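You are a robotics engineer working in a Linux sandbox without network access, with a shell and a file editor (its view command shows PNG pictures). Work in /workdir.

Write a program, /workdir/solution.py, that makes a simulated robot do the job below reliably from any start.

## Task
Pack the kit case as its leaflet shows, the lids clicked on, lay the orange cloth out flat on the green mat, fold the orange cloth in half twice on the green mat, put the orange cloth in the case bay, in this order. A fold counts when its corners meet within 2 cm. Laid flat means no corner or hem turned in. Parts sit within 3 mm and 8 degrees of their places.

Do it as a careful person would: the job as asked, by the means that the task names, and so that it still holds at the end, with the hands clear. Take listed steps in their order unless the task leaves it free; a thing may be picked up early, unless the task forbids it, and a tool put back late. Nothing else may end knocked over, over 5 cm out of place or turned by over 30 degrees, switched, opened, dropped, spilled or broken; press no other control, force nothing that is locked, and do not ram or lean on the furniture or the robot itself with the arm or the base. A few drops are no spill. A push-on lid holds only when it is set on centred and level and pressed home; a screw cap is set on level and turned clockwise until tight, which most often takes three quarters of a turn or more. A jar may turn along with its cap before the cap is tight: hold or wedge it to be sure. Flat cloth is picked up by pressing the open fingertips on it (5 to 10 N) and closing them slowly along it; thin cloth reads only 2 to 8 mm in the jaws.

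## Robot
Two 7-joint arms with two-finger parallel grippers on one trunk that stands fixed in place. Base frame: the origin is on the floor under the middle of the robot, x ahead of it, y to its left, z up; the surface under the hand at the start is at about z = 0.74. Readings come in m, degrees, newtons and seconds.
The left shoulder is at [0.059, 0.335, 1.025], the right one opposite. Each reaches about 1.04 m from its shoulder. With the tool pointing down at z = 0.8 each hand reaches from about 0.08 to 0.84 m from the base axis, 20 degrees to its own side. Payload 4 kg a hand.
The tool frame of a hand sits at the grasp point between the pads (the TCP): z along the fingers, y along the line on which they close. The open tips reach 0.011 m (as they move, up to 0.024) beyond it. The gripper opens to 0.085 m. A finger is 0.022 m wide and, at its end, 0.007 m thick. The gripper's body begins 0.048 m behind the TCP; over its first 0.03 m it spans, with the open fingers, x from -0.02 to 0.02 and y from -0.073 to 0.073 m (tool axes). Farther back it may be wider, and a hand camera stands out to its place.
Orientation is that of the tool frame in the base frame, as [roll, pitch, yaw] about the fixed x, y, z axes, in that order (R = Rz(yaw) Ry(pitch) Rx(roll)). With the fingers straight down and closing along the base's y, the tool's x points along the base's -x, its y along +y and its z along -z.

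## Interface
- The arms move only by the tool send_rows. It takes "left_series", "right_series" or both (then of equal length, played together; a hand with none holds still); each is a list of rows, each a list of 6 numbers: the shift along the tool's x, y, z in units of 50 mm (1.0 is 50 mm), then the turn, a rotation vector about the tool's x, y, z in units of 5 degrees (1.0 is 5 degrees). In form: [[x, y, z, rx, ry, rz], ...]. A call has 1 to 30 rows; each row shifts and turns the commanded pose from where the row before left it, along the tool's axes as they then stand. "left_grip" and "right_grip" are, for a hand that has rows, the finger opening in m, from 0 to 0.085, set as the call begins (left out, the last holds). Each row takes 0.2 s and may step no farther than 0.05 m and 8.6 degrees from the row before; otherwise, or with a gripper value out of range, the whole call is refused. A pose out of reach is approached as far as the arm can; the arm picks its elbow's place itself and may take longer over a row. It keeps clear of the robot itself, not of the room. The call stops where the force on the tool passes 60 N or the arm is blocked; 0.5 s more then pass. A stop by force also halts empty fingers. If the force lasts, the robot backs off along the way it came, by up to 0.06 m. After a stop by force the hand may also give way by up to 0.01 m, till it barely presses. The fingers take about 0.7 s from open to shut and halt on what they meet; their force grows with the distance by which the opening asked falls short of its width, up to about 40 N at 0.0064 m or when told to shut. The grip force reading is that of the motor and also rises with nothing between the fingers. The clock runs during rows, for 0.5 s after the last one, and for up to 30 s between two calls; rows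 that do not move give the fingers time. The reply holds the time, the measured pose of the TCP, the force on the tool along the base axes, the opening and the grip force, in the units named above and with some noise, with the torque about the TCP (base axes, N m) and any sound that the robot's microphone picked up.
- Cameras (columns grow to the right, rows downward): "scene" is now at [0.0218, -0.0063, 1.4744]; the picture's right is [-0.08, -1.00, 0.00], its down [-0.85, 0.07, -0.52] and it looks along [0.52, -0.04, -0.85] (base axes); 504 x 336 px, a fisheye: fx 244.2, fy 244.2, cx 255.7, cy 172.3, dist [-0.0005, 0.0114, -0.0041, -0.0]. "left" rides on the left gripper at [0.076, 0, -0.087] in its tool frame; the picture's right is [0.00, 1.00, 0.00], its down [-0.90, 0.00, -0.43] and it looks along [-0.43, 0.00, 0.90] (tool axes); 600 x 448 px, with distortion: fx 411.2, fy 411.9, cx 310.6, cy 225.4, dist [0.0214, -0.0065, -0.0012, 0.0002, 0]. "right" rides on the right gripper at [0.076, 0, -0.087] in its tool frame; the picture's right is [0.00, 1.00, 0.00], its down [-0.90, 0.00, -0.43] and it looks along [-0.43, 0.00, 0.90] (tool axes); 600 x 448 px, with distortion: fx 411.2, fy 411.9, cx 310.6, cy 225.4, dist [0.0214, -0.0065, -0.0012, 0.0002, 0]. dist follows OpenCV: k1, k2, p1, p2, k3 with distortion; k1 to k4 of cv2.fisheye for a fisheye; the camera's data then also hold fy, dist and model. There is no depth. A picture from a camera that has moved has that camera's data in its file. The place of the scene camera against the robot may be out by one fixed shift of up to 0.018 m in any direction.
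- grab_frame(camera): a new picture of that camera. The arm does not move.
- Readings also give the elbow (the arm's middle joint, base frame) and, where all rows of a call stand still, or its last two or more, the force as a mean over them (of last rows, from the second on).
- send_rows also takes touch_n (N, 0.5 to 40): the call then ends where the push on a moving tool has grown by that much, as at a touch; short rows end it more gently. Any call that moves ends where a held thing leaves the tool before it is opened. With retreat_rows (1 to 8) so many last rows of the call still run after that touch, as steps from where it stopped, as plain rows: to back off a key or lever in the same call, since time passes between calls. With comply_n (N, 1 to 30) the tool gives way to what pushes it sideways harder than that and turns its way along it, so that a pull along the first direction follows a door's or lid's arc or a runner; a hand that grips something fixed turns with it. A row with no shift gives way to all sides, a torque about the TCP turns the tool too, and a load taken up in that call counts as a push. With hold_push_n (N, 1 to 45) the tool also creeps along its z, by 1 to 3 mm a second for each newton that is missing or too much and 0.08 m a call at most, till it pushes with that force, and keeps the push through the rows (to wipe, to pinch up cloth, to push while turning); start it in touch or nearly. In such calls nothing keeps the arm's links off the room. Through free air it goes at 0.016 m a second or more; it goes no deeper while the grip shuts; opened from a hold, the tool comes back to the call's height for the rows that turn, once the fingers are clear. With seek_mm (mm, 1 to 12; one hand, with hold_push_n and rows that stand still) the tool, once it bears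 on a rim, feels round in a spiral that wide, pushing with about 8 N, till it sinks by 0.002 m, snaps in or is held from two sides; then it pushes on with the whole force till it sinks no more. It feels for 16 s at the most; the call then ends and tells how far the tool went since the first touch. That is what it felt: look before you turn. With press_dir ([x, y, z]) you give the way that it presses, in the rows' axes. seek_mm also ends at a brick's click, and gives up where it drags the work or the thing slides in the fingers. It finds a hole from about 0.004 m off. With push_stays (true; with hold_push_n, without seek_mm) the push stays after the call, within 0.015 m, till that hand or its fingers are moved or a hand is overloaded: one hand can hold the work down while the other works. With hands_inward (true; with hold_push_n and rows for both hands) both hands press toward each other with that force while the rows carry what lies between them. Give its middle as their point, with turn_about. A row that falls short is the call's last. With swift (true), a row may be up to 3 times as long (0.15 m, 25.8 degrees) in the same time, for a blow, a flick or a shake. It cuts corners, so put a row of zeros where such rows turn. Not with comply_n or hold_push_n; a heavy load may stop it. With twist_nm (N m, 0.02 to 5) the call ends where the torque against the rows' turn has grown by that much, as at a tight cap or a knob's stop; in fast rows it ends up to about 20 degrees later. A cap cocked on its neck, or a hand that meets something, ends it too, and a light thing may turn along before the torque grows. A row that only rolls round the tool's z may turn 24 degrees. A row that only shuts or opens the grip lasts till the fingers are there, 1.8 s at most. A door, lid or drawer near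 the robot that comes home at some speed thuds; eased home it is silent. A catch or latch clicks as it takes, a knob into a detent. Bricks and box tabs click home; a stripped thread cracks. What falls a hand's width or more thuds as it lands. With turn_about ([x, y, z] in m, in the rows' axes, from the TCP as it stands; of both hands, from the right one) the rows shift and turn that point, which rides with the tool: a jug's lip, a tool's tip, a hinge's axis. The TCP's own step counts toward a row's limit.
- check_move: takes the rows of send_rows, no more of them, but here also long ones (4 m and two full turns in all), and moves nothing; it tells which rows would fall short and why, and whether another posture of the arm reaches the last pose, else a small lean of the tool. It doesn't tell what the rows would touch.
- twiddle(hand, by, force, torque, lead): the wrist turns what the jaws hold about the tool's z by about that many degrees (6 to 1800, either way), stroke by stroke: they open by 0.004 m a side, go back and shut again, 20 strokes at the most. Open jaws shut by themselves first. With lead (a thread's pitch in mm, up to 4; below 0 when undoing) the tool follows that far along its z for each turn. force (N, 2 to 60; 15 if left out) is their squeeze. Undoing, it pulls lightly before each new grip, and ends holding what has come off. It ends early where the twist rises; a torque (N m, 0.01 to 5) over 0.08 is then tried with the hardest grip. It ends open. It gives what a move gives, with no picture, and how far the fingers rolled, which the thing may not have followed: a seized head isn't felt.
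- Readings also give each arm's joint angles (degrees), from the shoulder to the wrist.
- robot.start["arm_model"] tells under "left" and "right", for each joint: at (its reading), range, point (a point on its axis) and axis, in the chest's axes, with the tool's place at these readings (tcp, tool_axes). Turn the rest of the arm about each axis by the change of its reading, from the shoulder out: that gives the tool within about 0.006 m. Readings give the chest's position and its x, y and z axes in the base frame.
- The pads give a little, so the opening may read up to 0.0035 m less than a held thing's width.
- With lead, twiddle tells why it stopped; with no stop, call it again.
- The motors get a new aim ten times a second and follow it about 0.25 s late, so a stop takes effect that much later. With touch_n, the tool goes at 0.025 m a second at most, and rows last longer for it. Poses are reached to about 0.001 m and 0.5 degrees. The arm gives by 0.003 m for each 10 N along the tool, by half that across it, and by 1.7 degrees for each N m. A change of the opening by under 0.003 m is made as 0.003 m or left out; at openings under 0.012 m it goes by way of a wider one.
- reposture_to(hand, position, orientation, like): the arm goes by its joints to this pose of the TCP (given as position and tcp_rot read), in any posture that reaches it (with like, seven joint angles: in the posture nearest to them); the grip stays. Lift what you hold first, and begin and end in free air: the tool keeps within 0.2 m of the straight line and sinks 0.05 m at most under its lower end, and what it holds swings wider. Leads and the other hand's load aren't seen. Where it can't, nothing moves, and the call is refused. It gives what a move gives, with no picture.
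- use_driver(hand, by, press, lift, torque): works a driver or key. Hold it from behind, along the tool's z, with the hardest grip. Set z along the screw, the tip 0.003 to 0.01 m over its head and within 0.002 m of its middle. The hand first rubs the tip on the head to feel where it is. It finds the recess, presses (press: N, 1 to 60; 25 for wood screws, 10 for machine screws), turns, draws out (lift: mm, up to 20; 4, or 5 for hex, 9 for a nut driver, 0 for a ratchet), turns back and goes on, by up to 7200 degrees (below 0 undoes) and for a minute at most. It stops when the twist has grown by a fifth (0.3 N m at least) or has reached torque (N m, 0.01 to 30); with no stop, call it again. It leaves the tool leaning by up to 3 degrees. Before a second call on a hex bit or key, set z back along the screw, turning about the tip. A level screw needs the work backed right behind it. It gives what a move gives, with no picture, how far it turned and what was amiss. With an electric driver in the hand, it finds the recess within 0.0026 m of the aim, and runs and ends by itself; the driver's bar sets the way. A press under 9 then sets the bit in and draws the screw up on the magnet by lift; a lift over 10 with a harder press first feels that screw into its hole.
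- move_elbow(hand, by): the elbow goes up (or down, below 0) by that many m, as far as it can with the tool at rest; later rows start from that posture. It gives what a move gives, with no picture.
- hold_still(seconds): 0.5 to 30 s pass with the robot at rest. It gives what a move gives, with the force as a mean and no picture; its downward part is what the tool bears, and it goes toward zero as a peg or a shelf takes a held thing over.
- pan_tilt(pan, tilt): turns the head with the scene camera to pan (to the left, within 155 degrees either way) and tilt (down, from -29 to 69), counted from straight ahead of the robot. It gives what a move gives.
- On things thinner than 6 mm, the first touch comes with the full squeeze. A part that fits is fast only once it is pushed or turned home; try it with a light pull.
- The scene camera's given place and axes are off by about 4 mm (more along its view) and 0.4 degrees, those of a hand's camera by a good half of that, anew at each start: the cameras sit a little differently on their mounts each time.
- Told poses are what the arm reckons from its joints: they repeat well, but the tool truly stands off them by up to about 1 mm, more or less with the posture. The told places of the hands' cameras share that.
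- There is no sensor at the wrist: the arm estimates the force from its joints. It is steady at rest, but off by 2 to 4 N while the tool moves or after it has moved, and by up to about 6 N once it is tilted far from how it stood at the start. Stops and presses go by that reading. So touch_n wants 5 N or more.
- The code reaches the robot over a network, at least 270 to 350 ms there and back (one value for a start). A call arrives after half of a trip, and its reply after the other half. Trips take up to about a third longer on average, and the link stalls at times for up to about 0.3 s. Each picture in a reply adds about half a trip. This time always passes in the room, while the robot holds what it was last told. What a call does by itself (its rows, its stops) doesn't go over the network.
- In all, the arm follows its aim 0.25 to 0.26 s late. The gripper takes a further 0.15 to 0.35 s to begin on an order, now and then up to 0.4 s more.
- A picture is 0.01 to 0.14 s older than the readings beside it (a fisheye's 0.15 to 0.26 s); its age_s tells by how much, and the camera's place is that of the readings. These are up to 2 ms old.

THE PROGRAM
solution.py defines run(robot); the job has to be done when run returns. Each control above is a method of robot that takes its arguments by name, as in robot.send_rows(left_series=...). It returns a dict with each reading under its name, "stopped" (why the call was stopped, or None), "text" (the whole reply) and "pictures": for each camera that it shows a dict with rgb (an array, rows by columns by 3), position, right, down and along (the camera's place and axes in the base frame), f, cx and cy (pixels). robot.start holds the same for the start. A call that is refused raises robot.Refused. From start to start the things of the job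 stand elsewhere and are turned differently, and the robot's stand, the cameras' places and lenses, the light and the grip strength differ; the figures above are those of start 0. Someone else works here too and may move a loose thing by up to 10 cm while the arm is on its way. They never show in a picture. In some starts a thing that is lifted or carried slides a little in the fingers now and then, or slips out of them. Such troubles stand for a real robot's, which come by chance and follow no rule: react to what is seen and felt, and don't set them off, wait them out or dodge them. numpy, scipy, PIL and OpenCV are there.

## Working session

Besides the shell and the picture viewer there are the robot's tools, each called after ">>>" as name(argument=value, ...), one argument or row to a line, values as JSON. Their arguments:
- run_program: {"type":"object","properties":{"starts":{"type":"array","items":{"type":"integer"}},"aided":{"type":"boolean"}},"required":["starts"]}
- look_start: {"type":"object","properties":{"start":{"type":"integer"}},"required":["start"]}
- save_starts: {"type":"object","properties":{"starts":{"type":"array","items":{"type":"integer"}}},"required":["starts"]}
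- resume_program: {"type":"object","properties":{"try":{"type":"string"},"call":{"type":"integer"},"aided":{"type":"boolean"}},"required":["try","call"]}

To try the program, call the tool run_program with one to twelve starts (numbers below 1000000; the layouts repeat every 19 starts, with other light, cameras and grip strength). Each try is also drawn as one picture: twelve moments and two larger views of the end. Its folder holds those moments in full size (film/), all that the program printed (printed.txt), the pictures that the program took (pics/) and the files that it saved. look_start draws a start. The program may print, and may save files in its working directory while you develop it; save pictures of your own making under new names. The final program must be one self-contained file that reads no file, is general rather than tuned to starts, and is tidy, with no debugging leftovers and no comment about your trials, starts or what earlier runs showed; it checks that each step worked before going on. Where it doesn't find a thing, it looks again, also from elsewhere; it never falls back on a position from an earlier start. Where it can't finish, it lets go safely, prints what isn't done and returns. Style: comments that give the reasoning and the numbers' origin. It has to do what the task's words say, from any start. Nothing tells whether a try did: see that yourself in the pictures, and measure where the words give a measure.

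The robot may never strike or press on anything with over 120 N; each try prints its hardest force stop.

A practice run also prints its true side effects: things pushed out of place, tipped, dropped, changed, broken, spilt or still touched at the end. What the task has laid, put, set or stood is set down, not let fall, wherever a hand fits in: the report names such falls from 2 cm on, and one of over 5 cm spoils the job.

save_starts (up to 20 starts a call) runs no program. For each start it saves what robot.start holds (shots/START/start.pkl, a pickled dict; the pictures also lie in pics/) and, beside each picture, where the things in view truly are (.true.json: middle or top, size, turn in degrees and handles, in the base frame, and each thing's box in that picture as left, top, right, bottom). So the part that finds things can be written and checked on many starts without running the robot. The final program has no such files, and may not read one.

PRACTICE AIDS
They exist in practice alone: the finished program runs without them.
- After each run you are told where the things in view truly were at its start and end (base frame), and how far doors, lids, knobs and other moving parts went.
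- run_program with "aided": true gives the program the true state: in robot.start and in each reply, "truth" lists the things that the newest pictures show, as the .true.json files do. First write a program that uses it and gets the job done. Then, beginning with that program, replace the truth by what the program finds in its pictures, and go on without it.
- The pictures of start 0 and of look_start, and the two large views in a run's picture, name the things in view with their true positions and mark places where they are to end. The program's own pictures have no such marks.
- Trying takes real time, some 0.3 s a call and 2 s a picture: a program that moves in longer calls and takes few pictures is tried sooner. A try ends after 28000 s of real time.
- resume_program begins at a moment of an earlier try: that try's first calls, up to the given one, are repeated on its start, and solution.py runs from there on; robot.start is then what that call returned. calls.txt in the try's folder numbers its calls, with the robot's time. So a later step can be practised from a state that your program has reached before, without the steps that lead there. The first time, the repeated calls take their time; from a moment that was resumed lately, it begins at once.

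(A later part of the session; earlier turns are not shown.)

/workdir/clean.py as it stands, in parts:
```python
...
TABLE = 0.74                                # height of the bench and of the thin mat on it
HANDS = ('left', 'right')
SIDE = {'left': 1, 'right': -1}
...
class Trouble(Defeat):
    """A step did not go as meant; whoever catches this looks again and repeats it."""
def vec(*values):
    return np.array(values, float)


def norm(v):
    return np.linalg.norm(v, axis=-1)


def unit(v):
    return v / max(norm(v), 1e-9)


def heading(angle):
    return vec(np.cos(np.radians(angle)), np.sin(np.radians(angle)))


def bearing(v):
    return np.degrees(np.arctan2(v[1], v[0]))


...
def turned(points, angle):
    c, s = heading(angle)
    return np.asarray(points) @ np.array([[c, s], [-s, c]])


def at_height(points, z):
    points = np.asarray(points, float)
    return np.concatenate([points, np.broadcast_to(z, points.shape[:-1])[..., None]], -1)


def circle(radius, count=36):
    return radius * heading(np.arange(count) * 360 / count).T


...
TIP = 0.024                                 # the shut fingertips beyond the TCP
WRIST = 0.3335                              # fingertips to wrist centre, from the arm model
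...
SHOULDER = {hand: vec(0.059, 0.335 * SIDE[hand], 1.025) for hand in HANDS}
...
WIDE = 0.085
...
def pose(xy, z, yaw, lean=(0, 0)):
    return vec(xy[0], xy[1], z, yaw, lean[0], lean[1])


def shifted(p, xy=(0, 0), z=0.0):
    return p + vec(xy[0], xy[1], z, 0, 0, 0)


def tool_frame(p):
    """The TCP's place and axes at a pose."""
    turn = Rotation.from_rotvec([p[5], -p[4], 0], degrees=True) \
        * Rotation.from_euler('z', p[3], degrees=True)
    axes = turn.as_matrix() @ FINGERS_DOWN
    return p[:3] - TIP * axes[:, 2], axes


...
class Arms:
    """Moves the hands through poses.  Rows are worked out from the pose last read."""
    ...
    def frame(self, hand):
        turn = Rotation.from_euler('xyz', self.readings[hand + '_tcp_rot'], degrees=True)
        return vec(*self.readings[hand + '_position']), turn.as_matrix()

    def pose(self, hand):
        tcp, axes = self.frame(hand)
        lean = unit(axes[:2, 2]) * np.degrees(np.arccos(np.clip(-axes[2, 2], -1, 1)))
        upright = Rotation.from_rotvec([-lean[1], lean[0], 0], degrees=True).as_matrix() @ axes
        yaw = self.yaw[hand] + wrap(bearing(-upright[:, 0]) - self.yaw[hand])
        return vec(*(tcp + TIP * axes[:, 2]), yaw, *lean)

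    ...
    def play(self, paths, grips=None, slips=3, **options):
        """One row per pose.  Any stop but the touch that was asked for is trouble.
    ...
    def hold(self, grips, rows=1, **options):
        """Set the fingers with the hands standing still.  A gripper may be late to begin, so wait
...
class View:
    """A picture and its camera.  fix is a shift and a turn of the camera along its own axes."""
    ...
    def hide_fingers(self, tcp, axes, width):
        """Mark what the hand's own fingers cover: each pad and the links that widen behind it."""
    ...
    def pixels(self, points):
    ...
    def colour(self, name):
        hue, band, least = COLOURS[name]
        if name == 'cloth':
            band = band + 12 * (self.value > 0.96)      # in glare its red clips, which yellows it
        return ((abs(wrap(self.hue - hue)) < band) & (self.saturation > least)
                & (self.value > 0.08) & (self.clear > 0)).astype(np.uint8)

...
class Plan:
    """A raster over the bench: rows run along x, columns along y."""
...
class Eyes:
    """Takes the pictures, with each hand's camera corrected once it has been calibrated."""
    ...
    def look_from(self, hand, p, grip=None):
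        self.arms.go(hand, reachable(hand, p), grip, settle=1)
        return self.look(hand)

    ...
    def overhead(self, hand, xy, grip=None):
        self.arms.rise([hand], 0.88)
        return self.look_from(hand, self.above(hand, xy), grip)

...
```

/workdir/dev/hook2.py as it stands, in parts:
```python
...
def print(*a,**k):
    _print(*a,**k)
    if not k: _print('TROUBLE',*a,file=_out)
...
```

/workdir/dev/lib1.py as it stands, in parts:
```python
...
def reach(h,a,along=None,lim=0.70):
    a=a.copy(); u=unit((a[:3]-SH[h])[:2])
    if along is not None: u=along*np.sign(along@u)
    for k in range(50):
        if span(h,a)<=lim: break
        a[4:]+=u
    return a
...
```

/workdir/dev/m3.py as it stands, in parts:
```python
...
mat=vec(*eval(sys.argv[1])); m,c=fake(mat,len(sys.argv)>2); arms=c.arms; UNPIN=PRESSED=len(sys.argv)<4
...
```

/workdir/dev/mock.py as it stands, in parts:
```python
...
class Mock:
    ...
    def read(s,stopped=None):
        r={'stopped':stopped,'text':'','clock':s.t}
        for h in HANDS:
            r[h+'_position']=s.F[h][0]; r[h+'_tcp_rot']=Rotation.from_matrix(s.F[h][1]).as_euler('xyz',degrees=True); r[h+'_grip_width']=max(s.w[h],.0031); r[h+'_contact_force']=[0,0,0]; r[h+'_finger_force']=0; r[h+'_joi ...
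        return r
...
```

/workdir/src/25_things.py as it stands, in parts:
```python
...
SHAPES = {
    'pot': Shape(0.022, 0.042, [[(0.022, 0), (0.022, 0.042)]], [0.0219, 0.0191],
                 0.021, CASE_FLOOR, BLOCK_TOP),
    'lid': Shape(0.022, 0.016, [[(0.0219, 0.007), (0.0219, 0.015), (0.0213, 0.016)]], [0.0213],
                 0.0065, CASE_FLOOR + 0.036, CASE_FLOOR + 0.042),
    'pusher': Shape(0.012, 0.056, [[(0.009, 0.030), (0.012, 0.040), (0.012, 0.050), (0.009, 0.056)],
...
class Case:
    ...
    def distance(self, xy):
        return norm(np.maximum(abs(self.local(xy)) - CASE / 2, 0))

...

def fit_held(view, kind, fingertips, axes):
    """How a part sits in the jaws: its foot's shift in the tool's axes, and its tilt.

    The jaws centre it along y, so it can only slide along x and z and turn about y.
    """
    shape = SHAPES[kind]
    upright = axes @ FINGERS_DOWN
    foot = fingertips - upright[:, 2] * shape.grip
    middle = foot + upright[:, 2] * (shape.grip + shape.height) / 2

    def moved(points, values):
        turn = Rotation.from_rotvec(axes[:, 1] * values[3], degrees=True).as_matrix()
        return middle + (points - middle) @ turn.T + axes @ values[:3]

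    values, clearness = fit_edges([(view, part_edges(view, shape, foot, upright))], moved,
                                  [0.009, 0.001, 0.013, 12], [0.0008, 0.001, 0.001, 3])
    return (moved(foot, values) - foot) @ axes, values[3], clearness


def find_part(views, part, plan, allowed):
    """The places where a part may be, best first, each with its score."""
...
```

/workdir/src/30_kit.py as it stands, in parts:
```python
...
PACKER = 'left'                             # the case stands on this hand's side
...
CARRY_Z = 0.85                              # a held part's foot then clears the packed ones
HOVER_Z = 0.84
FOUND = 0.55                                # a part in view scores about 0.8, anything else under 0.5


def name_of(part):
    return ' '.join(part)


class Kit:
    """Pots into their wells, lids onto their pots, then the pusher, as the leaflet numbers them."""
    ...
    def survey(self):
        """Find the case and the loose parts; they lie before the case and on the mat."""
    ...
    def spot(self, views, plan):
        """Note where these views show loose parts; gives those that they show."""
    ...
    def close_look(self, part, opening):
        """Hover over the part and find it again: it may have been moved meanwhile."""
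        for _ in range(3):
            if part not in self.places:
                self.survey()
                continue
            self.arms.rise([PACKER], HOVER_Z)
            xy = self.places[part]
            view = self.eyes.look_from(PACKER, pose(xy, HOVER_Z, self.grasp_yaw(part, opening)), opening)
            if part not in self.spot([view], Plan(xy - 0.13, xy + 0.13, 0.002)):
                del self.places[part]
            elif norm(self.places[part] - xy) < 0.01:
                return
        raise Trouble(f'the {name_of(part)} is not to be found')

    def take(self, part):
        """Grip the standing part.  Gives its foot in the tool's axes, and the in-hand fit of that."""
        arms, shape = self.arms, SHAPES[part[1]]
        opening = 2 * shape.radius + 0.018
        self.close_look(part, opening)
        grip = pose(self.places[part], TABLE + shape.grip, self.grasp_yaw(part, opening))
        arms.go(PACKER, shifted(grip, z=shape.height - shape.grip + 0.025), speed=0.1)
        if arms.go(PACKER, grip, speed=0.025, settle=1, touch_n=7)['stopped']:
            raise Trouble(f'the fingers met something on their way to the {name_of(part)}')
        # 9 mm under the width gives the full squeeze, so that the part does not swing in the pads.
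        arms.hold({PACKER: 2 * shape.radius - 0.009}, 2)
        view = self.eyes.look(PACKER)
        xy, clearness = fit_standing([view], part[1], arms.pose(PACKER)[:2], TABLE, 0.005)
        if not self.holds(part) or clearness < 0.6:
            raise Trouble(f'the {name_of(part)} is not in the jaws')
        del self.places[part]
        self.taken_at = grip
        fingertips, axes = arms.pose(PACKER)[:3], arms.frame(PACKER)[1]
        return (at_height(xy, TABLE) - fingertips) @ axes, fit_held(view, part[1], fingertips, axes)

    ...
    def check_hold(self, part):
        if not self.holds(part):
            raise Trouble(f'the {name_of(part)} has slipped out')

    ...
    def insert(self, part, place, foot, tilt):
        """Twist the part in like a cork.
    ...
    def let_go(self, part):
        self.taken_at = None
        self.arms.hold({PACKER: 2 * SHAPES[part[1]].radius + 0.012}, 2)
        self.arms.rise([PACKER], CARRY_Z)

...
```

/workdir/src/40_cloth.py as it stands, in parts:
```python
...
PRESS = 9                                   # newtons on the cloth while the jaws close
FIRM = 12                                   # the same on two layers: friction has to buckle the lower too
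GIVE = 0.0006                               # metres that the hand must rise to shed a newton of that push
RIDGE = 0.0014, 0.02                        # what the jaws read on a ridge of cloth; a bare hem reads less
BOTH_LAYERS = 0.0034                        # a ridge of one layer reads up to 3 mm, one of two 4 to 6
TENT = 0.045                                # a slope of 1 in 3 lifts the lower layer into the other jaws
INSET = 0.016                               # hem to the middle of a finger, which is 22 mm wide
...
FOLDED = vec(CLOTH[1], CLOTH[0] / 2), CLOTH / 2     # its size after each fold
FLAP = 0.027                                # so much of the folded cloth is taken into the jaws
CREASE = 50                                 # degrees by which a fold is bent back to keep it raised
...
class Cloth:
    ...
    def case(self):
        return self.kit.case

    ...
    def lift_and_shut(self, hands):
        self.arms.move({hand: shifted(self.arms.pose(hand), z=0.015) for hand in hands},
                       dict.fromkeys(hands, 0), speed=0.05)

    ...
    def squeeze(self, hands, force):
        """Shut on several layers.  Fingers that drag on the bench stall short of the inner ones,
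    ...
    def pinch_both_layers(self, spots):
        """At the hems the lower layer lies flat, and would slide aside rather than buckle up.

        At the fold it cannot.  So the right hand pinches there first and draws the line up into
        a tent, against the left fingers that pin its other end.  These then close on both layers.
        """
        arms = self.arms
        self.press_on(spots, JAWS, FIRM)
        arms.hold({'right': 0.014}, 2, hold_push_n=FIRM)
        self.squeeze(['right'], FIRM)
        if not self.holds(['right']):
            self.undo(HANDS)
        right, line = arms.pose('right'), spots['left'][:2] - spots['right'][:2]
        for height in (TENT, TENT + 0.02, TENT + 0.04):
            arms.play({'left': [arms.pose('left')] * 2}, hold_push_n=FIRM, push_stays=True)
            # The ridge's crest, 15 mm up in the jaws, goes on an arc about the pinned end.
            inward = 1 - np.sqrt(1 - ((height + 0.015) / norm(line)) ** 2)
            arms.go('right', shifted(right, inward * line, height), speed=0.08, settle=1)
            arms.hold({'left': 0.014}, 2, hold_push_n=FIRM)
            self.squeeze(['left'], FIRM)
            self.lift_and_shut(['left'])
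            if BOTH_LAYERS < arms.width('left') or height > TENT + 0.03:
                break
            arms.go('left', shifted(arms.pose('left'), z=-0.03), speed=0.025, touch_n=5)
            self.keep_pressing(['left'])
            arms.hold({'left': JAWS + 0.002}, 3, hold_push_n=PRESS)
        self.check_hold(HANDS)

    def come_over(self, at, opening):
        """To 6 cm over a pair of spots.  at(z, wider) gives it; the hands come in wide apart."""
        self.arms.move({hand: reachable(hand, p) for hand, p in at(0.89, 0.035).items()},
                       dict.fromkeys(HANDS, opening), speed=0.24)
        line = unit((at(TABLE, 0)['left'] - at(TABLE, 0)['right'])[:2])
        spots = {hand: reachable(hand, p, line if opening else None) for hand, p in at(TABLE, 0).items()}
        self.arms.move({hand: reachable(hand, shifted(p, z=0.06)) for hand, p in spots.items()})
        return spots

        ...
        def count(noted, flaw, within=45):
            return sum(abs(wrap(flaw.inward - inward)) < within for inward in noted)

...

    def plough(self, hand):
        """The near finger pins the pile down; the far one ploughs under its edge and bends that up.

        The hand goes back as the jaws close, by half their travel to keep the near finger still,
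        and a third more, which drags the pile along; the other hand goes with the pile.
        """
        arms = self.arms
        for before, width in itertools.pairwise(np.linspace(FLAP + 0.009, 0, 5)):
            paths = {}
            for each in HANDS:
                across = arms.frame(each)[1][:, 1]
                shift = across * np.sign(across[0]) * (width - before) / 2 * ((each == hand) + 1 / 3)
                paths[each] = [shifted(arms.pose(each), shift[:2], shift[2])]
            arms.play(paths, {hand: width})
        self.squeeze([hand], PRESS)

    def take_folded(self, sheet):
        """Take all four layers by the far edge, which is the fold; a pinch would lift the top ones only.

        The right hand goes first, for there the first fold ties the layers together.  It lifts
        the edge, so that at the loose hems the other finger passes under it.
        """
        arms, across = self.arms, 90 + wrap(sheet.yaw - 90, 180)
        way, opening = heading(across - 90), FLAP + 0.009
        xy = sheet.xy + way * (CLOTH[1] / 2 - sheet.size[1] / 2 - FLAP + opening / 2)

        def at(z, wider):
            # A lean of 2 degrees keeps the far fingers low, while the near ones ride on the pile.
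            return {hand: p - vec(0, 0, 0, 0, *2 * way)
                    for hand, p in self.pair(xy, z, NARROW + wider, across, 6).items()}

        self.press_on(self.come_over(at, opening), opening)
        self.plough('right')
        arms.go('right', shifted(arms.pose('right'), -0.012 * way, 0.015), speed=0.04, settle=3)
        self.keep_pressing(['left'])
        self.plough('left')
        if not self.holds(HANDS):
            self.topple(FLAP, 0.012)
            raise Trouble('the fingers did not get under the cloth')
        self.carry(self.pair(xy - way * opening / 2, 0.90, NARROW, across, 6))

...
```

```bash
cd /workdir && python - <<'E'
from PIL import Image
ims=[Image.open(f'runs/072_start{s}/film.png').convert('RGB') for s in (205,206,208,201)]
W=Image.new('RGB',(1280,800))
for k,im in enumerate(ims): W.paste(im.crop((660,600,1280,1000)),(k%2*640,k//2*400))
W.save('v/b.png')
E
for s in 205 206 203 209; do echo == $s; awk '/STEP stow/{p=1} p' runs/072_start$s/log.txt | sed -n 10,42p | grep -v " r " | cut -c1-150 | sed 's/ q [-0-9 ]* t / t /'; done; ls runs/*/pics -d | head; ls shots | wc -l
```

```text
== 205
350 l 0.6010 0.0028 0.7599 271 -2 -6 F 0.4 -1.5 0.1 w 0.036 0.1 t 741.7 1804  
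351 l 0.6026 0.0034 0.7439 271 -2 -6 F 0.1 -3.3 1.1 w 0.036 0.3 t 743.7 1809 {'touch_n': 5} ["stopped in row 6 (left hand): t
353 l 0.6032 0.0027 0.7430 271 -2 -6 F -1.3 -1.7 8.7 w 0.0364 2.2 t 747.2 1822 {'hold_push_n': 9} 
354 l 0.6024 0.0028 0.7428 271 -2 -6 F -0.6 -1.7 8.9 w 0.0364 1.7 t 748.8 1829  
355 l 0.6004 0.0027 0.7426 271 -2 -6 F -0.8 -1.7 8.1 w 0.0369 1.2 t 750.4 1834  
356 l 0.5985 0.0027 0.7422 271 -2 -6 F -0.5 -1.7 7.4 w 0.0369 1.6 t 751.9 1840  
357 l 0.5973 0.0023 0.7417 271 -2 -6 F -0.4 -1.9 7.1 w 0.0372 1.4 t 753.5 1848  
GRIP squeeze [('r', 0.0036)]
361 l 0.5966 0.0014 0.7410 271 -2 -6 F -1.1 -2.2 9.1 w 0.0372 2.1 t 760.1 1878 {'hold_push_n': 9} 
362 l 0.5937 0.0013 0.7417 271 -2 -6 F 2.4 -2.8 7.6 w 0.0291 3.0 t 761.7 1887  
363 l 0.5884 0.0014 0.7435 271 -1 -6 F 2.3 -1.1 10.1 w 0.0196 4.3 t 763.4 1895  
364 l 0.5841 0.0008 0.7454 271 -1 -7 F 2.9 -1.6 11.2 w 0.0112 8.1 t 765.0 1904  
365 l 0.5782 0.0008 0.7468 272 -1 -6 F 3.0 -1.7 11.9 w 0.0072 28.8 t 766.5 1913  
366 l 0.5744 0.0015 0.7494 271 -2 -6 F 1.2 -1.9 5.2 w 0.006 24.8 t 768.2 1922  
367 l 0.5743 0.0015 0.7494 271 -2 -6 F 1.1 -1.9 5.3 w 0.006 24.5 t 769.5 1930  
GRIP squeeze [('l', 0.006)]
368 l 0.5822 0.0040 0.8949 271 -0 -6 F -0.2 -1.8 -2.6 w 0.0048 41.4 t 771.6 1943  
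369 l 0.4489 0.3195 0.8998 270 -0 -6 F 0.9 -1.9 -1.1 w 0.0048 40.3 t 774.9 1966  
== 206
348 l 0.5978 -0.0916 0.7588 273 -2 -6 F 1.7 0.9 0.9 w 0.0364 0.1 t 723.2 1746  
349 l 0.5990 -0.0918 0.7423 272 -2 -6 F 1.0 -2.3 0.6 w 0.0364 0.4 t 725.3 1752 {'touch_n': 5} ["stopped in row 6 (left hand): 
351 l 0.5998 -0.0925 0.7417 272 -2 -6 F 0.7 1.6 8.1 w 0.0367 1.5 t 728.9 1764 {'hold_push_n': 9} 
352 l 0.5990 -0.0927 0.7414 272 -2 -6 F 1.6 1.9 8.7 w 0.0367 1.4 t 730.4 1769  
353 l 0.5972 -0.0927 0.7411 272 -2 -6 F 1.5 3.2 8.3 w 0.0372 1.6 t 732.0 1774  
354 l 0.5945 -0.0930 0.7407 272 -2 -6 F 0.4 0.7 7.9 w 0.0376 1.1 t 733.5 1781  
355 l 0.5938 -0.0930 0.7403 272 -2 -6 F 1.0 0.7 7.3 w 0.0376 1.7 t 734.5 1786  
GRIP squeeze [('r', 0.0036)]
359 l 0.5933 -0.0935 0.7404 272 -2 -6 F 2.1 2.0 9.0 w 0.0355 1.7 t 740.9 1816 {'hold_push_n': 9} 
360 l 0.5898 -0.0943 0.7427 272 -2 -6 F 5.3 -1.9 9.1 w 0.024 0.1 t 742.4 1823  
361 l 0.5846 -0.0946 0.7430 273 -2 -7 F 5.4 -1.0 8.4 w 0.0168 2.1 t 743.9 1830  
362 l 0.5791 -0.0955 0.7439 273 -1 -7 F 4.1 -1.0 10.7 w 0.0088 12.8 t 745.4 1841  
363 l 0.5734 -0.0948 0.7439 273 -1 -7 F 6.4 0.2 10.2 w 0.0088 12.0 t 746.4 1848  
364 l 0.5693 -0.0942 0.7459 273 -2 -6 F 4.4 -2.1 1.5 w 0.0077 7.3 t 748.1 1859  
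365 l 0.5693 -0.0942 0.7459 273 -2 -6 F 4.5 -1.9 1.6 w 0.0077 7.0 t 749.4 1866  
366 l 0.5693 -0.0942 0.7459 273 -2 -6 F 4.3 -2.1 1.4 w 0.0077 8.1 t 750.6 1872  
GRIP squeeze [('l', 0.0077)]
367 l 0.5805 -0.0936 0.8961 272 0 -6 F 2.1 -0.8 0.0 w 0.0044 45.1 t 753.4 1886  
== 203
368 l 0.6030 -0.0500 0.7598 271 -2 -6 F 0.2 -2.0 1.7 w 0.0364 0.1 t 773.9 1951  
369 l 0.6029 -0.0509 0.7434 271 -2 -6 F 0.8 -0.7 2.1 w 0.0364 0.5 t 775.9 1958 {'touch_n': 5} ["stopped in row 6 (left hand):
371 l 0.6027 -0.0510 0.7428 271 -2 -6 F 0.4 -0.6 8.5 w 0.0367 0.9 t 779.6 1974 {'hold_push_n': 9} 
372 l 0.6023 -0.0510 0.7428 271 -2 -6 F 1.2 -0.9 8.9 w 0.0367 0.9 t 781.2 1980  
373 l 0.6003 -0.0510 0.7425 271 -2 -6 F 1.1 -0.2 8.3 w 0.0367 0.8 t 782.8 1986  
374 l 0.5983 -0.0511 0.7420 271 -2 -6 F 1.2 0.4 8.8 w 0.0372 2.1 t 784.4 1995  
375 l 0.5962 -0.0521 0.7417 271 -2 -6 F 0.3 -0.7 8.2 w 0.0364 1.1 t 786.2 2012  
GRIP squeeze [('r', 0.0036)]
379 l 0.5957 -0.0522 0.7414 271 -2 -6 F 0.0 -0.4 8.7 w 0.0367 1.9 t 792.7 2047 {'hold_push_n': 9} 
380 l 0.5914 -0.0524 0.7420 271 -2 -6 F 1.9 -1.2 9.0 w 0.0284 1.9 t 794.2 2055  
381 l 0.5869 -0.0524 0.7441 271 -2 -6 F 1.5 -1.2 9.6 w 0.0184 2.6 t 795.8 2065  
382 l 0.5812 -0.0527 0.7451 271 -2 -6 F 1.6 -0.1 11.1 w 0.0109 14.1 t 797.3 2079  
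383 l 0.5753 -0.0526 0.7456 271 -2 -6 F 2.3 -0.5 12.4 w 0.008 33.1 t 799.1 2097  
384 l 0.5717 -0.0516 0.7468 271 -2 -6 F 0.8 -1.6 2.5 w 0.0041 36.7 t 801.2 2114  
385 l 0.5717 -0.0516 0.7469 271 -2 -6 F 0.7 -1.6 2.4 w 0.0041 37.0 t 802.5 2119  
GRIP squeeze [('l', 0.0041)]
386 l 0.5847 -0.0509 0.8996 271 -0 -6 F -0.2 -1.1 1.3 w 0.0036 37.1 t 805.3 2134  
387 l 0.4990 0.2692 0.8988 270 0 -6 F 1.4 -2.7 0.8 w 0.0036 37.3 t 808.7 2158  
== 209
331 l 0.6006 -0.0938 0.7594 271 -2 -6 F -0.1 -1.6 1.2 w 0.0364 0.2 t 681.9 1571  
332 l 0.6010 -0.0927 0.7431 271 -2 -6 F 0.3 -2.2 2.5 w 0.0364 0.1 t 683.8 1576 {'touch_n': 5} ["stopped in row 5 (left hand):
334 l 0.6013 -0.0931 0.7427 271 -2 -6 F -0.5 -0.9 7.5 w 0.0364 0.5 t 687.3 1589 {'hold_push_n': 9} 
335 l 0.6008 -0.0932 0.7425 271 -2 -6 F 0.2 -1.2 7.6 w 0.0364 0.9 t 688.8 1596  
336 l 0.5993 -0.0933 0.7424 271 -2 -6 F 1.0 -0.9 6.5 w 0.0367 0.6 t 690.4 1605  
337 l 0.5978 -0.0935 0.7421 271 -2 -6 F 0.9 -1.7 6.1 w 0.0367 0.8 t 692.0 1617  
338 l 0.5957 -0.0936 0.7416 271 -2 -6 F 0.8 -2.2 5.7 w 0.0372 0.5 t 693.5 1627  
GRIP squeeze [('r', 0.0032)]
342 l 0.5960 -0.0945 0.7416 271 -2 -6 F -0.2 -2.5 8.4 w 0.0372 1.4 t 699.8 1660 {'hold_push_n': 9} 
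343 l 0.5904 -0.0956 0.7421 271 -2 -6 F 0.9 -0.7 9.6 w 0.0276 1.9 t 701.3 1668  
344 l 0.5868 -0.0956 0.7435 271 -1 -6 F 1.5 -2.9 8.3 w 0.0187 2.2 t 702.9 1675  
345 l 0.5812 -0.0955 0.7453 271 -1 -6 F 3.3 -1.5 11.8 w 0.01 13.4 t 704.4 1682  
346 l 0.5739 -0.0958 0.7450 271 -1 -6 F 0.4 -2.4 13.0 w 0.0053 34.0 t 705.9 1691  
347 l 0.5710 -0.0953 0.7462 271 -2 -6 F -0.6 -4.4 2.1 w 0.0048 40.8 t 707.5 1701  
348 l 0.5710 -0.0954 0.7462 271 -2 -6 F -0.6 -4.4 2.3 w 0.0048 40.4 t 708.7 1709  
GRIP squeeze [('l', 0.0048)]
349 l 0.5830 -0.0941 0.8989 271 0 -6 F 0.3 -1.7 0.7 w 0.0048 41.4 t 711.1 1722  
350 l 0.4500 0.2236 0.9000 270 0 -6 F 0.5 -3.7 -1.6 w 0.0048 40.3 t 714.3 1740  
19ls: cannot access 'runs/*/pics': No such file or directory
```

```bash
cd /workdir && tail -5 runs/070_start128/solution.py; grep -n -A32 "def pinch_both_layers" runs/070_start128/solution.py | tail -26; for r in 070_start128 070_start120 070_start132 070_start122 070_start119 070_start130 071_start108 071_start100 069_start114 069_start121 069_start128 069_start130; do echo == $r; awk '/^NOTE.*(tent|closed|pinched)/{p=1} p' runs/$r/log.txt | grep -E "^GRIP|^NOTE.*(tent|closed|pinched|laid|thin)" | head -7 | cut -c1-110; done; for s in 208 210 200 204 203; do echo == $s;  awk '/STEP fold_again/{p=1} p' runs/072_start$s/log.txt | grep -B1 "GRIP lift" | grep -v -E "GRIP|--" | cut -c1-100 | sed 's/ q .*//'; done
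```

```text
PINNED=START not in(123,120,132); TENT=.075 if START in(121,130,122,126) else .045
_say=say
def say(*a):
    _say(*a)
    if a[:2]==('STEP','redo') and _t.time()-_t0>1900: raise SystemExit('dev stop')
1306-        self.press_on(spots if PINNED else {'right': spots['right']}, JAWS, FIRM)
1307-        arms.hold({'right': 0.014}, 2, hold_push_n=FIRM)
1308-        self.squeeze(['right'], FIRM)
1309-        if not self.holds(['right']):
1310-            self.undo(HANDS)
1311-        right, line = arms.pose('right'), spots['left'][:2] - spots['right'][:2]
1312-        for height in (TENT, TENT + 0.02, TENT + 0.04):
1313-            if PINNED: arms.play({'left': [arms.pose('left')] * 2}, hold_push_n=FIRM, push_stays=True)
1314-            # The ridge's crest, 15 mm up in the jaws, goes on an arc about the pinned end.
1315-            inward = 1 - np.sqrt(1 - ((height + 0.015) / norm(line)) ** 2)
1316-            arms.go('right', shifted(right, inward * line, height), speed=0.08, settle=1)
1317-            if not PINNED: self.press_on({'left': shifted(spots['left'], -0.004 * unit(line))}, JAWS, FIRM)
1318-            say('PIC', 'tent')
1319-            arms.hold({'left': 0.014}, 2, hold_push_n=FIRM)
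1320-            say('PIC', 'closed')
1321-            self.squeeze(['left'], FIRM)
1322-            self.lift_and_shut(['left'])
1323-            say('GRIP', 'lifted', [arms.width(hand) for hand in HANDS])
1324-            if BOTH_LAYERS < arms.width('left') or height > TENT + 0.03:
1325-                break
1326-            say('PIC', 'thin')
1327-            arms.go('left', shifted(arms.pose('left'), z=-0.03), speed=0.025, touch_n=5)
1328-            self.keep_pressing(['left'])
1329-            arms.hold({'left': JAWS + 0.002}, 3, hold_push_n=PRESS)
1330-        self.check_hold(HANDS)
1331-
== 070_start128
NOTE 322 tent      at 482 -44 744 256  -4  -3 |   0   0  -1 |  -0   0   1 | 252  -5  -1 top 63 spread 257
NOTE 324 closed    at 498 -36 743 230 -10  -2 |   0  -0  -1 |  -0   0   1 | 222  -8  -1 top 63 spread 230
GRIP [0.0033]
GRIP lifted [0.003, 0.0033]
NOTE 331 thin      at 494 -41 744 227   0  -3 |  -1  -1   0 |   1   1   0 | 219   2  -2 top 63 spread 228
NOTE 337 tent      at 496 -43 744 240 -20  -2 |  -0  -1  -0 |   0   1   0 | 232 -16  -2 top 82 spread 241
NOTE 339 closed    at 511 -38 744 212 -22  -2 |  -1  -0  -0 |   1   0   0 | 203 -18  -2 top 83 spread 214
== 070_start120
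NOTE 333 tent      at 633 -202 742 -250   2   1 |  -2   0   1 |   2  -0  -1 | -249   6   0 top 66 spread 252
NOTE 338 closed    at 622 -196 742 -220   6   1 |  -2   0   1 |   2  -0  -1 | -220   8   0 top 65 spread 223
GRIP [0.0036]
GRIP lifted [0.0032, 0.004]
NOTE 343 thin      at 610 -191 742 -214   0   2 |  -6   2   0 |   6  -2  -0 | -214   2  -0 top 66 spread 220
NOTE 351 tent      at 625 -212 742 -238  10   1 |  -1  -0   1 |   1   0  -1 | -241   8  -1 top 85 spread 242
NOTE 353 closed    at 610 -205 742 -208   9   0 |  -2   0   1 |   2   0  -1 | -214   7  -1 top 85 spread 216
== 070_start132
NOTE 310 tent      at 732 -100 742 -256   2   2 |  -0   2  -2 |   0  -2   2 | -248   4   2 top 66 spread 256
NOTE 312 closed    at 720 -96 742 -228   6   0 |  -0   2  -2 |   0  -2   2 | -220   6   2 top 66 spread 228
GRIP [0.0045]
GRIP lifted [0.0045, 0.0032]
NOTE 316 pinched   at 606 -90 743 -92   4   1 | -108   2   2 | 108  -2  -2 | 108  -4   1 top 66 spread 216
NOTE 321 laid      at 492 -30 746  16   3   1 |  -2   1   3 |   2  -1  -3 |   2  -4  -5 top 28 spread 18
GRIP [0.004, 0.0045]
== 070_start122
NOTE 326 tent      at 532 -54 742 252  -2   2 |   3  -0   1 |  -3   0  -1 | 251   4  -1 top 94 spread 255
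NOTE 328 closed    at 548 -48 742 222  -1   2 |   4  -1   1 |  -4   1  -1 | 220   5  -1 top 95 spread 225
GRIP [0.0044]
GRIP lifted [0.0044, 0.0036]
NOTE 332 pinched   at 660 -42 741 -98  -5   2 | -102  -1   0 | 102   1   0 | 104  -3   3 top 95 spread 206
NOTE 337 laid      at 510 24 744  12  -0   2 |   0   0   0 |  -0  -0  -0 |   4  -8  -2 top 29 spread 13
GRIP [0.0109, 0.0041]
== 070_start119
NOTE 282 tent      at 780 -47 750 -252   1  -8 |  -4  -3  10 |   4   3 -10 | -250   0 -10 top 63 spread 256
NOTE 284 closed    at 766 -40 748 -221   4  -4 |  -4  -2   6 |   4   2  -6 | -220   2  -6 top 63 spread 225
GRIP [0.0044]
GRIP lifted [0.0044, 0.0031]
NOTE 289 pinched   at 656 -36 741 -110   0   2 | -110  -2   0 | 110   2   0 | 101  -2  14 top 63 spread 220
NOTE 294 laid      at 506 22 742   2   4   2 |   0   0   0 |  -0  -0  -0 |  10  -2  -2 top 25 spread 11
GRIP [0.0065, 0.0036]
== 070_start130
NOTE 272 tent      at 636 -153 742 -255  -2  -1 |  -2   3  -1 |   2  -3   1 | -248   0   1 top 96 spread 257
NOTE 274 closed    at 622 -149 742 -230  -3  -2 |  -2   2  -2 |   2  -2   2 | -222  -2   0 top 96 spread 231
GRIP [0.0052]
GRIP lifted [0.0052, 0.004]
NOTE 281 pinched   at 508 -146 741 -96  -2   2 | -108  -3   0 | 108   3   0 | 108   1   2 top 96 spread 216
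NOTE 287 laid      at 494 -74 744  12   2   3 |  -2   0   1 |   2  -0  -1 |   6  -4  -3 top 30 spread 14
GRIP [0.0104, 0.004]
== 071_start108
NOTE 332 tent      at 683 -99 746 -254   0  -4 |  -2   0   5 |   2   0  -5 | -252   3  -5 top 66 spread 256
NOTE 334 closed    at 670 -92 746 -224   2  -4 |  -2  -0   5 |   2   0  -5 | -221   4  -5 top 66 spread 226
GRIP [0.0051]
GRIP lifted [0.0051, 0.0031]
NOTE 339 pinched   at 554 -88 741 -110  -4   1 | -108  -0   0 | 108   0   0 | 100   0  10 top 66 spread 218
NOTE 345 laid      at 488 -27 742  -0  -1   2 |  -2   0   0 |   2   0  -0 |  16   2  -0 top 24 spread 17
GRIP [0.0037]
== 071_start100
NOTE 301 tent      at 780 -47 742 -250   2   0 |  -4  -1   1 |   4   1  -1 | -248   3  -1 top 63 spread 253
NOTE 303 closed    at 765 -41 742 -220   2   0 |  -4  -1   1 |   4   1  -1 | -219   3  -1 top 63 spread 224
GRIP [0.0061]
GRIP lifted [0.0061, 0.0038]
NOTE 308 pinched   at 656 -38 741 -111  -0   1 | -110   0   0 | 110  -0   0 | 102  -2   2 top 63 spread 221
NOTE 313 laid      at 504 22 742   0   0   2 |  -2  -0   0 |   2   0   0 |   8  -2  -1 top 24 spread 9
GRIP [0.0099]
== 069_start114
NOTE 314 pinched   at 513 -131 741 -114  -1   1 | -113   2   0 | 113  -2   0 |  96   1   4 top 44 spread 227
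NOTE 320 laid      at 422 -186 742  68 102  -0 |   0   2   0 |  -0  -2  -0 |  82 110  -0 top 30 spread 139
GRIP [0.0041]
GRIP [0.0032]
GRIP [0.0088]
GRIP [0.0076]
GRIP [0.0024]
== 069_start121
NOTE 292 pinched   at 555 -78 741 -111   0   1 | -112  -2   0 | 112   2   0 |  93   6   0 top 40 spread 224
NOTE 298 laid      at 420 -150 744  70 115  -4 |   0   2   4 |   0  -2  -4 |  88 127  -0 top 27 spread 156
GRIP [0.0044]
GRIP [0.0027]
GRIP [0.0027]
GRIP [0.0032]
GRIP [0.0076, 0.0036]
== 069_start128
NOTE 356 pinched   at 612 -30 741 -116   0   1 | -108   0   0 | 108  -0   0 | 104  -0   2 top 40 spread 224
NOTE 361 laid      at 411 -120 754  78 138  -8 |   1  22   2 |  -1 -22  -2 |  86 140  -8 top 25 spread 185
== 069_start130
NOTE 289 pinched   at 497 -128 742 -101  -4   1 | -112  -6  -1 | 112   6   1 | 116   4   2 top 39 spread 228
NOTE 295 laid      at 480 -82 741  12   5   7 | -18  -9   0 |  18   9   0 |  10   4   0 top 25 spread 39
GRIP [0.0029]
GRIP [0.0088]
GRIP [0.0081]
GRIP [0.0044]
GRIP [0.0048]
== 208
360 l 0.6036 -0.0918 0.7599 271 0 -15 F -1.2 2.9 -1.2 w 0.0027 24.7
372 l 0.6036 -0.0963 0.7592 271 0 -15 F 0.7 1.2 -1.7 w 0.003 3.3
382 l 0.6042 -0.0989 0.7585 271 -0 -15 F 1.3 2.8 -1.4 w 0.003 25.1
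== 210
395 l 0.6060 -0.0943 0.7612 270 1 -15 F -0.1 0.7 1.0 w 0.0028 6.7
407 l 0.6068 -0.0972 0.7607 270 0 -15 F 0.6 0.1 -0.5 w 0.0025 22.9
417 l 0.6069 -0.1007 0.7605 270 0 -15 F 0.2 1.1 0.5 w 0.0025 22.9
441 r 0.5846 -0.1801 0.7535 -132 0 -0 F -0.4 0.5 -0.3 w 0.0031 3.7
451 l 0.5534 -0.0638 0.7521 129 0 -0 F -0.3 0.2 -0.2 w 0.0028 8.9
473 r 0.7112 -0.2726 0.7516 -162 0 -0 F -0.7 0.8 -0.6 w 0.0036 23.0
485 l 0.7594 -0.1227 0.7511 149 18 -11 F 1.0 -0.7 1.4 w 0.0036 6.5
516 r 0.5855 -0.2369 0.7512 -254 0 0 F 0.2 -0.2 0.2 w 0.0025 9.6
526 l 0.7446 -0.0499 0.7503 155 12 -5 F -0.1 -0.1 -0.6 w 0.0028 10.9
== 200
338 l 0.6541 0.0058 0.7609 270 0 -15 F -0.4 -0.7 0.4 w 0.0027 4.2
348 l 0.6538 0.0026 0.7598 270 0 -15 F -0.3 -2.5 0.4 w 0.0034 10.3
357 l 0.6537 -0.0012 0.7607 270 -0 -15 F -1.3 -0.6 -0.4 w 0.0027 26.8
378 r 0.5133 0.0194 0.7517 -124 0 0 F -0.2 -0.6 -3.1 w 0.0019 15.4
388 l 0.5901 0.0473 0.7532 138 -0 -0 F -5.1 -2.6 1.2 w 0.0068 20.7
406 r 0.7202 -0.0305 0.7482 -207 4 -2 F 0.6 0.9 -2.8 w 0.0027 26.6
418 l 0.7612 0.0433 0.7496 161 8 -3 F -1.3 -1.6 0.5 w 0.0027 26.9
437 r 0.7802 -0.1210 0.7495 -167 6 1 F -0.5 0.0 -2.3 w 0.0027 8.9
446 l 0.8068 -0.0097 0.7523 161 18 -6 F -0.1 -3.6 0.8 w 0.0049 26.5
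467 r 0.7189 -0.0211 0.7488 -145 3 2 F 0.4 0.9 -1.7 w 0.0019 21.8
477 l 0.8122 -0.0124 0.7511 153 18 -9 F -1.2 -4.1 0.0 w 0.0061 18.3
496 r 0.6529 -0.0922 0.7501 -235 0 -0 F 1.2 -0.4 -2.2 w 0.0023 21.4
508 l 0.7304 0.0138 0.7490 145 4 -4 F -1.3 -3.8 2.2 w 0.0065 2.3
538 r 0.6350 -0.0323 0.7490 -255 0 -0 F 0.3 0.6 -2.2 w 0.0019 17.3
548 l 0.6824 0.0671 0.7523 208 0 -0 F -0.4 -1.3 0.0 w 0.0072 24.3
566 r 0.5696 -0.0700 0.7502 -257 0 0 F 1.2 0.8 -1.8 w 0.0027 26.6
== 204
326 l 0.6026 -0.0444 0.7607 270 0 -15 F -0.6 0.4 -0.6 w 0.0044 4.2
== 203
347 l 0.5612 -0.0974 0.7609 268 -0 -15 F 0.3 -1.6 0.8 w 0.0044 11.8
```

View /workdir/v/b.png

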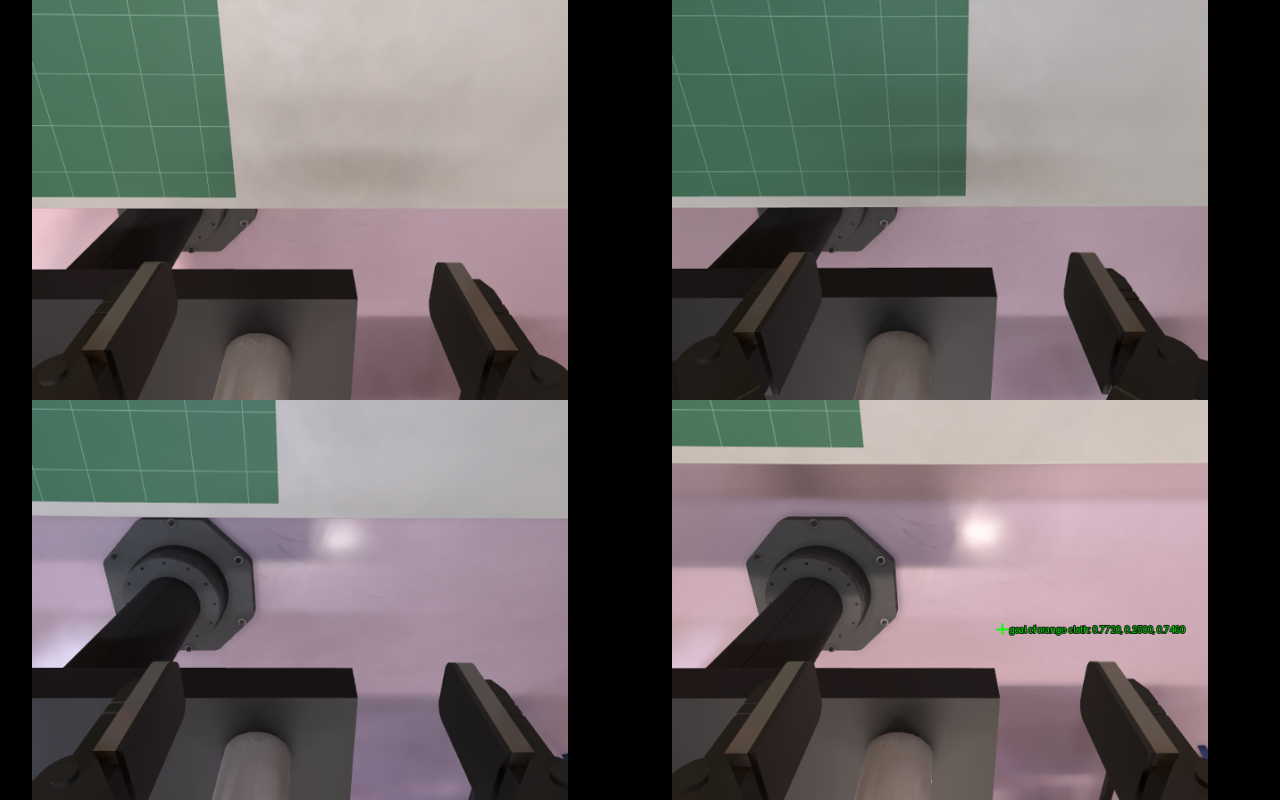

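```bash
cd /workdir && python - <<'E'
def edit(p):
    global s,P
    if 'P' in globals() and P: open(P,'w').write(s)
    P=p
    if p: s=open(p).read()
def rep(a,b):
    global s
    assert s.count(a)==1,(a,s.count(a)); s=s.replace(a,b)
def span(a,b,new):
    global s
    i=s.index(a); j=s.index(b,i); s=s[:i]+new+s[j:]
P=None
edit('src/40_cloth.py')
rep("BOTH_LAYERS = 0.0034                        # a ridge of one layer reads up to 3 mm, one of two 4 to 6\n","")
rep("FLAP = 0.027 ","FLAP = 0.030 ")
rep("""These then close on both layers.
""","""These then close on both layers.
        A squeezed ridge of two can read as thin as one of one, so the look after the fold checks that.
""")
span("        for height in (TENT,","    def come_over","""        arms.play({'left': [arms.pose('left')] * 2}, hold_push_n=FIRM, push_stays=True)
        # The ridge's crest, 15 mm up in the jaws, goes on an arc about the pinned end.
        inward = 1 - np.sqrt(1 - ((TENT + 0.015) / norm(line)) ** 2)
        arms.go('right', shifted(right, inward * line, TENT), speed=0.08, settle=1)
        arms.hold({'left': 0.014}, 2, hold_push_n=FIRM)
        self.squeeze(['left'], FIRM)
        self.lift_and_shut(['left'])
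        self.check_hold(HANDS)

""")
span("    def plough(self","    def take_folded",'''    def plough(self, hand, widths, drag):
        """The near finger pins the pile down; the far one ploughs under its edge and bends that up.

        The hand goes back by half the jaws' travel, which keeps the near finger still, and by the
        share drag more.  That takes the pile along, so the other hand goes with it.
        """
        arms = self.arms
        for before, width in itertools.pairwise(widths):
            paths = {}
            for each in HANDS:
                across = arms.frame(each)[1][:, 1]
                shift = across * np.sign(across[0]) * (width - before) / 2 * ((each == hand) + drag)
                paths[each] = [shifted(arms.pose(each), shift[:2], shift[2])]
            arms.play(paths, {hand: width})

''')
rep("""        the edge, so that at the loose hems the other finger passes under it.
""","""        the edge, so that at the loose hems the other finger passes under it.  Once that is half way,
        its hand stops pressing: it would scrape the lowest layer aside.
""")
rep("""        self.plough('right')
""","""        widths = np.linspace(opening, 0, 5)
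        self.plough('right', widths, 1 / 3)
        self.squeeze(['right'], PRESS)
""")
rep("""        self.plough('left')
""","""        self.plough('left', widths[:3], 1 / 3)
        arms.go('left', shifted(arms.pose('left'), z=GIVE * PRESS + 0.0025), speed=0.02, settle=1, slips=0)
        self.plough('left', widths[2:], -0.1)
        arms.hold({'left': 0}, 2)
""")
edit('src/25_things.py')
rep("def fit_held(",'''def fit_lying(views, colour, xy):
    """A pot on its side near xy: its middle, its axis's bearing, and the share of its shape that fits.

    From above it is all but square; only in slanting views do its round ends tell the axis.
    """
    pot = SHAPES['pot']
    rims = np.concatenate([np.insert(circle(pot.radius), 0, end * pot.height / 2, 1) for end in (-1, 1)])

    def silhouette(view, values, scale=1):
        points = at_height(values[:2] + turned(scale * rims[:, :2], values[2]),
                           TABLE + pot.radius + scale * rims[:, 2])
        hull = cv2.convexHull(view.pixels(points).round().astype(np.int32))
        return cv2.fillConvexPoly(0 * view.clear, hull, 1) & view.clear

    def fit(values):
        shapes = np.array([silhouette(view, values) for view in views])
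        return np.count_nonzero(shapes & masks) / max(np.count_nonzero(shapes | masks), 1)

    best = vec(*xy, 0)
    masks = np.array([view.colour(colour) & silhouette(view, best, 2) for view in views])
    for step in (0.008, 0.004, 0.002, 0.001):
        best = max((best + step * vec(x, y, 0) for x in range(-2, 3) for y in range(-2, 3)), key=fit)
        best = max((vec(*best[:2], axis) for axis in range(0, 180, 5)), key=fit)
    return best[:2], best[2], fit(best)


def fit_held(''')
edit('src/30_kit.py')
rep("anything else under 0.5\n","anything else under 0.5\nTIPPING = -55, 35                           # leans a quarter turn apart; at the lesser the camera is below\n")
rep("[::7]\n","[::7]\n        return views, plan\n")
rep("""                self.survey()
                continue
""","""                views, plan = self.survey()
                if part not in self.places and part[1] == 'pot':
                    self.stand_up(part, views, plan)
                continue
""")
rep("    def take(self, part):",'''    def clearance(self, xy, more=()):
        """The distance to the case, to the middle of a loose part or to one of some more points."""
        return np.min([self.case.distance(xy), *(norm(xy - other) for other in (*self.places.values(), *more))], 0)

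    def find_fallen(self, pot, views, plan):
        """Look from three sides at each patch of the pot's colour that no standing part explains."""
        for xy, _ in find_part(views, pot, plan, lambda xy: self.clearance(xy) > 0.025):
            sides = [self.eyes.look_from(PACKER, pose(xy - 0.03 * heading(yaw), CARRY_Z, yaw), WIDE)
                     for yaw in (240, 165, 90)]
            if pot in self.spot(sides, Plan(xy - 0.06, xy + 0.06, 0.002)):
                break
            xy, axis, fit = fit_lying(sides, pot[0], xy)
            if fit > 0.75:                      # a lid fills two thirds of that shape
                return xy, axis
        return None

    def stand_up(self, pot, views, plan):
        """A pot that has slipped out may lie on its side.  It is turned up at a clear spot on the mat.

        If a quarter turn leaves it upside down, two more put it right.  The hand leans across
        the arm for that, where it has the reach.
        """
        arms, radius = self.arms, SHAPES['pot'].radius
        fallen = self.find_fallen(pot, views, plan)
        if fallen is None:
            return

        def go(height, lean=0, speed=0.08, **options):
            """With the pot's middle so high over its rest, 12 mm up between the pads."""
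            p = pose(xy, TABLE + radius + height, yaw, lean * heading(yaw))
            p[:3] += 0.012 * tool_frame(p)[1][:, 2]
            return arms.go(PACKER, p, speed=speed, settle=1, **options)

        def shut():
            arms.hold({PACKER: 2 * radius - 0.009}, 2)
            self.check_hold(pot)

        xy, yaw = fallen[0], 70 + (fallen[1] - 70) % 180
        go(0.06, grip=2 * radius + 0.018)
        if go(0, speed=0.025, touch_n=7)['stopped']:
            raise Trouble(f'the fingers met something beside the fallen {name_of(pot)}')
        shut()
        go(0.09)
        near = Plan(self.case.xy - (0.24, 0.34), self.case.xy - 0.12, 0.01)
        xy, _ = near.best(self.clearance(near.xy, self.cloth) * (norm(near.xy - SHOULDER[PACKER][:2]) < 0.62))
        yaw = 90 + bearing(xy - SHOULDER[PACKER][:2])
        for quarters in (1, 2):
            go(0.09, speed=0.15)
            go(0)
            for _ in range(quarters):
                arms.hold({PACKER: 2 * radius + 0.010}, 2)
                go(0, TIPPING[0])
                shut()
                go(0.02, TIPPING[0])
                go(0.02, TIPPING[1])
                go(0, TIPPING[1], speed=0.04)
            self.let_go(pot)
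            view = self.eyes.look_from(PACKER, pose(xy, HOVER_Z, yaw), 2 * radius + 0.018)
            if pot in self.spot([view], Plan(xy - 0.06, xy + 0.06, 0.002)):
                break

    def take(self, part):''')
edit(None)
E
cat src/*.py > clean.py; python -m py_compile clean.py && python dev/m3.py .535,-.265 | tail -1
cat > dev/ly.py <<'E'
__name__='x'; exec(open('/workdir/dev/mock.py').read())
import time
def cam(p,things):
    tcp,ax=tool_frame(p); pic=dict(position=tcp+ax@vec(.076,0,-.087),right=ax@vec(0,1,0),down=ax@unit(vec(-.9,0,-.43)),along=ax@unit(vec(-.43,0,.9)),f=411.,cx=310.,cy=225.,rgb=np.zeros((448,600,3),np.uint8))
    v=View(pic); im=np.zeros((448,600,3),np.uint8); im[:]=(70,120,100)
    for pts in things: cv2.fillConvexPoly(im,cv2.convexHull(v.pixels(pts).round().astype(np.int32)),(170,40,40))
    pic['rgb']=im; v=View(pic); v.hide_fingers(tcp,ax,.085); return v
def lying(xy,a):
    r=np.concatenate([np.insert(circle(.022),0,e*.021,1) for e in(-1,1)]); return at_height(xy+turned(r[:,:2],a),.762+r[:,2])
def standing(xy,h,lo=0): return np.concatenate([at_height(xy+circle(.022),.74+z) for z in(lo,h)])
X=vec(.533,-.006)
for name,t in[(a,lying(X,a)) for a in(10,74,130,165)]+[('lid',standing(X,.016,.005)),('pot',standing(X,.042))]:
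    g=X+(.009,-.007); V=[cam(pose(g-.03*heading(y),CARRY_Z,y),[t]) for y in(240,165,90)]; t0=time.time(); print(name,fit_lying(V,'red',g),round(time.time()-t0,1))
for case in((.645,.25),(.745,.3),(.595,.1)):
    m=Mock(); arms=Arms(m); arms.yaw={h:180.*SIDE[h] for h in HANDS}; eyes=Eyes(arms); things=[lying(X,74)]
    eyes.look=lambda c:cam(arms.pose('left'),things)
    k=Kit.__new__(Kit); k.arms,k.eyes,k.case=arms,eyes,Case(vec(*case),0); k.homes={('red','pot'):0}; k.packed=set(); k.places={('yellow','lid'):vec(.553,.049)}; k.cloth=vec(*case)+(.04,-.38)+circle(.1); k.holds=lambda p:True
    send=m.send_rows
    def s2(**a):
        a.pop('touch_n',0); return send(**a)
    m.send_rows=s2
    views=[eyes.overhead('left',X)]; k.stand_up(('red','pot'),views,Plan(X-.3,X+.3,.002))
    st=[norm(F['left'][0]+(TIP-WRIST)*F['left'][1][:,2]-SHOULDER['left']) for F in m.paths]; print(case,m.n,round(m.t),'stretch',round(min(st),3),round(max(st),3),'low',min((F['left'][0]+TIP*F['left'][1][:,2])[2] for F in m.paths).round(4),arms.pose('left').round(3))
E
python dev/ly.py
```

```text
ok
10 (array([ 0.533, -0.006]), np.float64(10.0), np.float64(1.0)) 0.2
74 (array([ 0.533, -0.006]), np.float64(75.0), np.float64(0.9866678478097178)) 0.2
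130 (array([ 0.533, -0.006]), np.float64(130.0), np.float64(1.0)) 0.2
165 (array([ 0.533, -0.006]), np.float64(165.0), np.float64(1.0)) 0.1
lid (array([ 0.536, -0.007]), np.float64(70.0), np.float64(0.6308520495962582)) 0.2
pot (array([ 0.534, -0.006]), np.float64(80.0), np.float64(0.8254921859143495)) 0.2
(0.645, 0.25) 36 74 stretch 0.462 0.632 low 0.75 [ 0.405 -0.07   0.84  40.508  0.     0.   ]
(0.745, 0.3) 36 74 stretch 0.462 0.632 low 0.75 [ 0.505  0.17   0.84  69.698  0.     0.   ]
(0.595, 0.1) 1 3 stretch 0.462 0.572 low 1.0055 [  0.511  -0.006   1.06  180.     25.     -0.   ]
```

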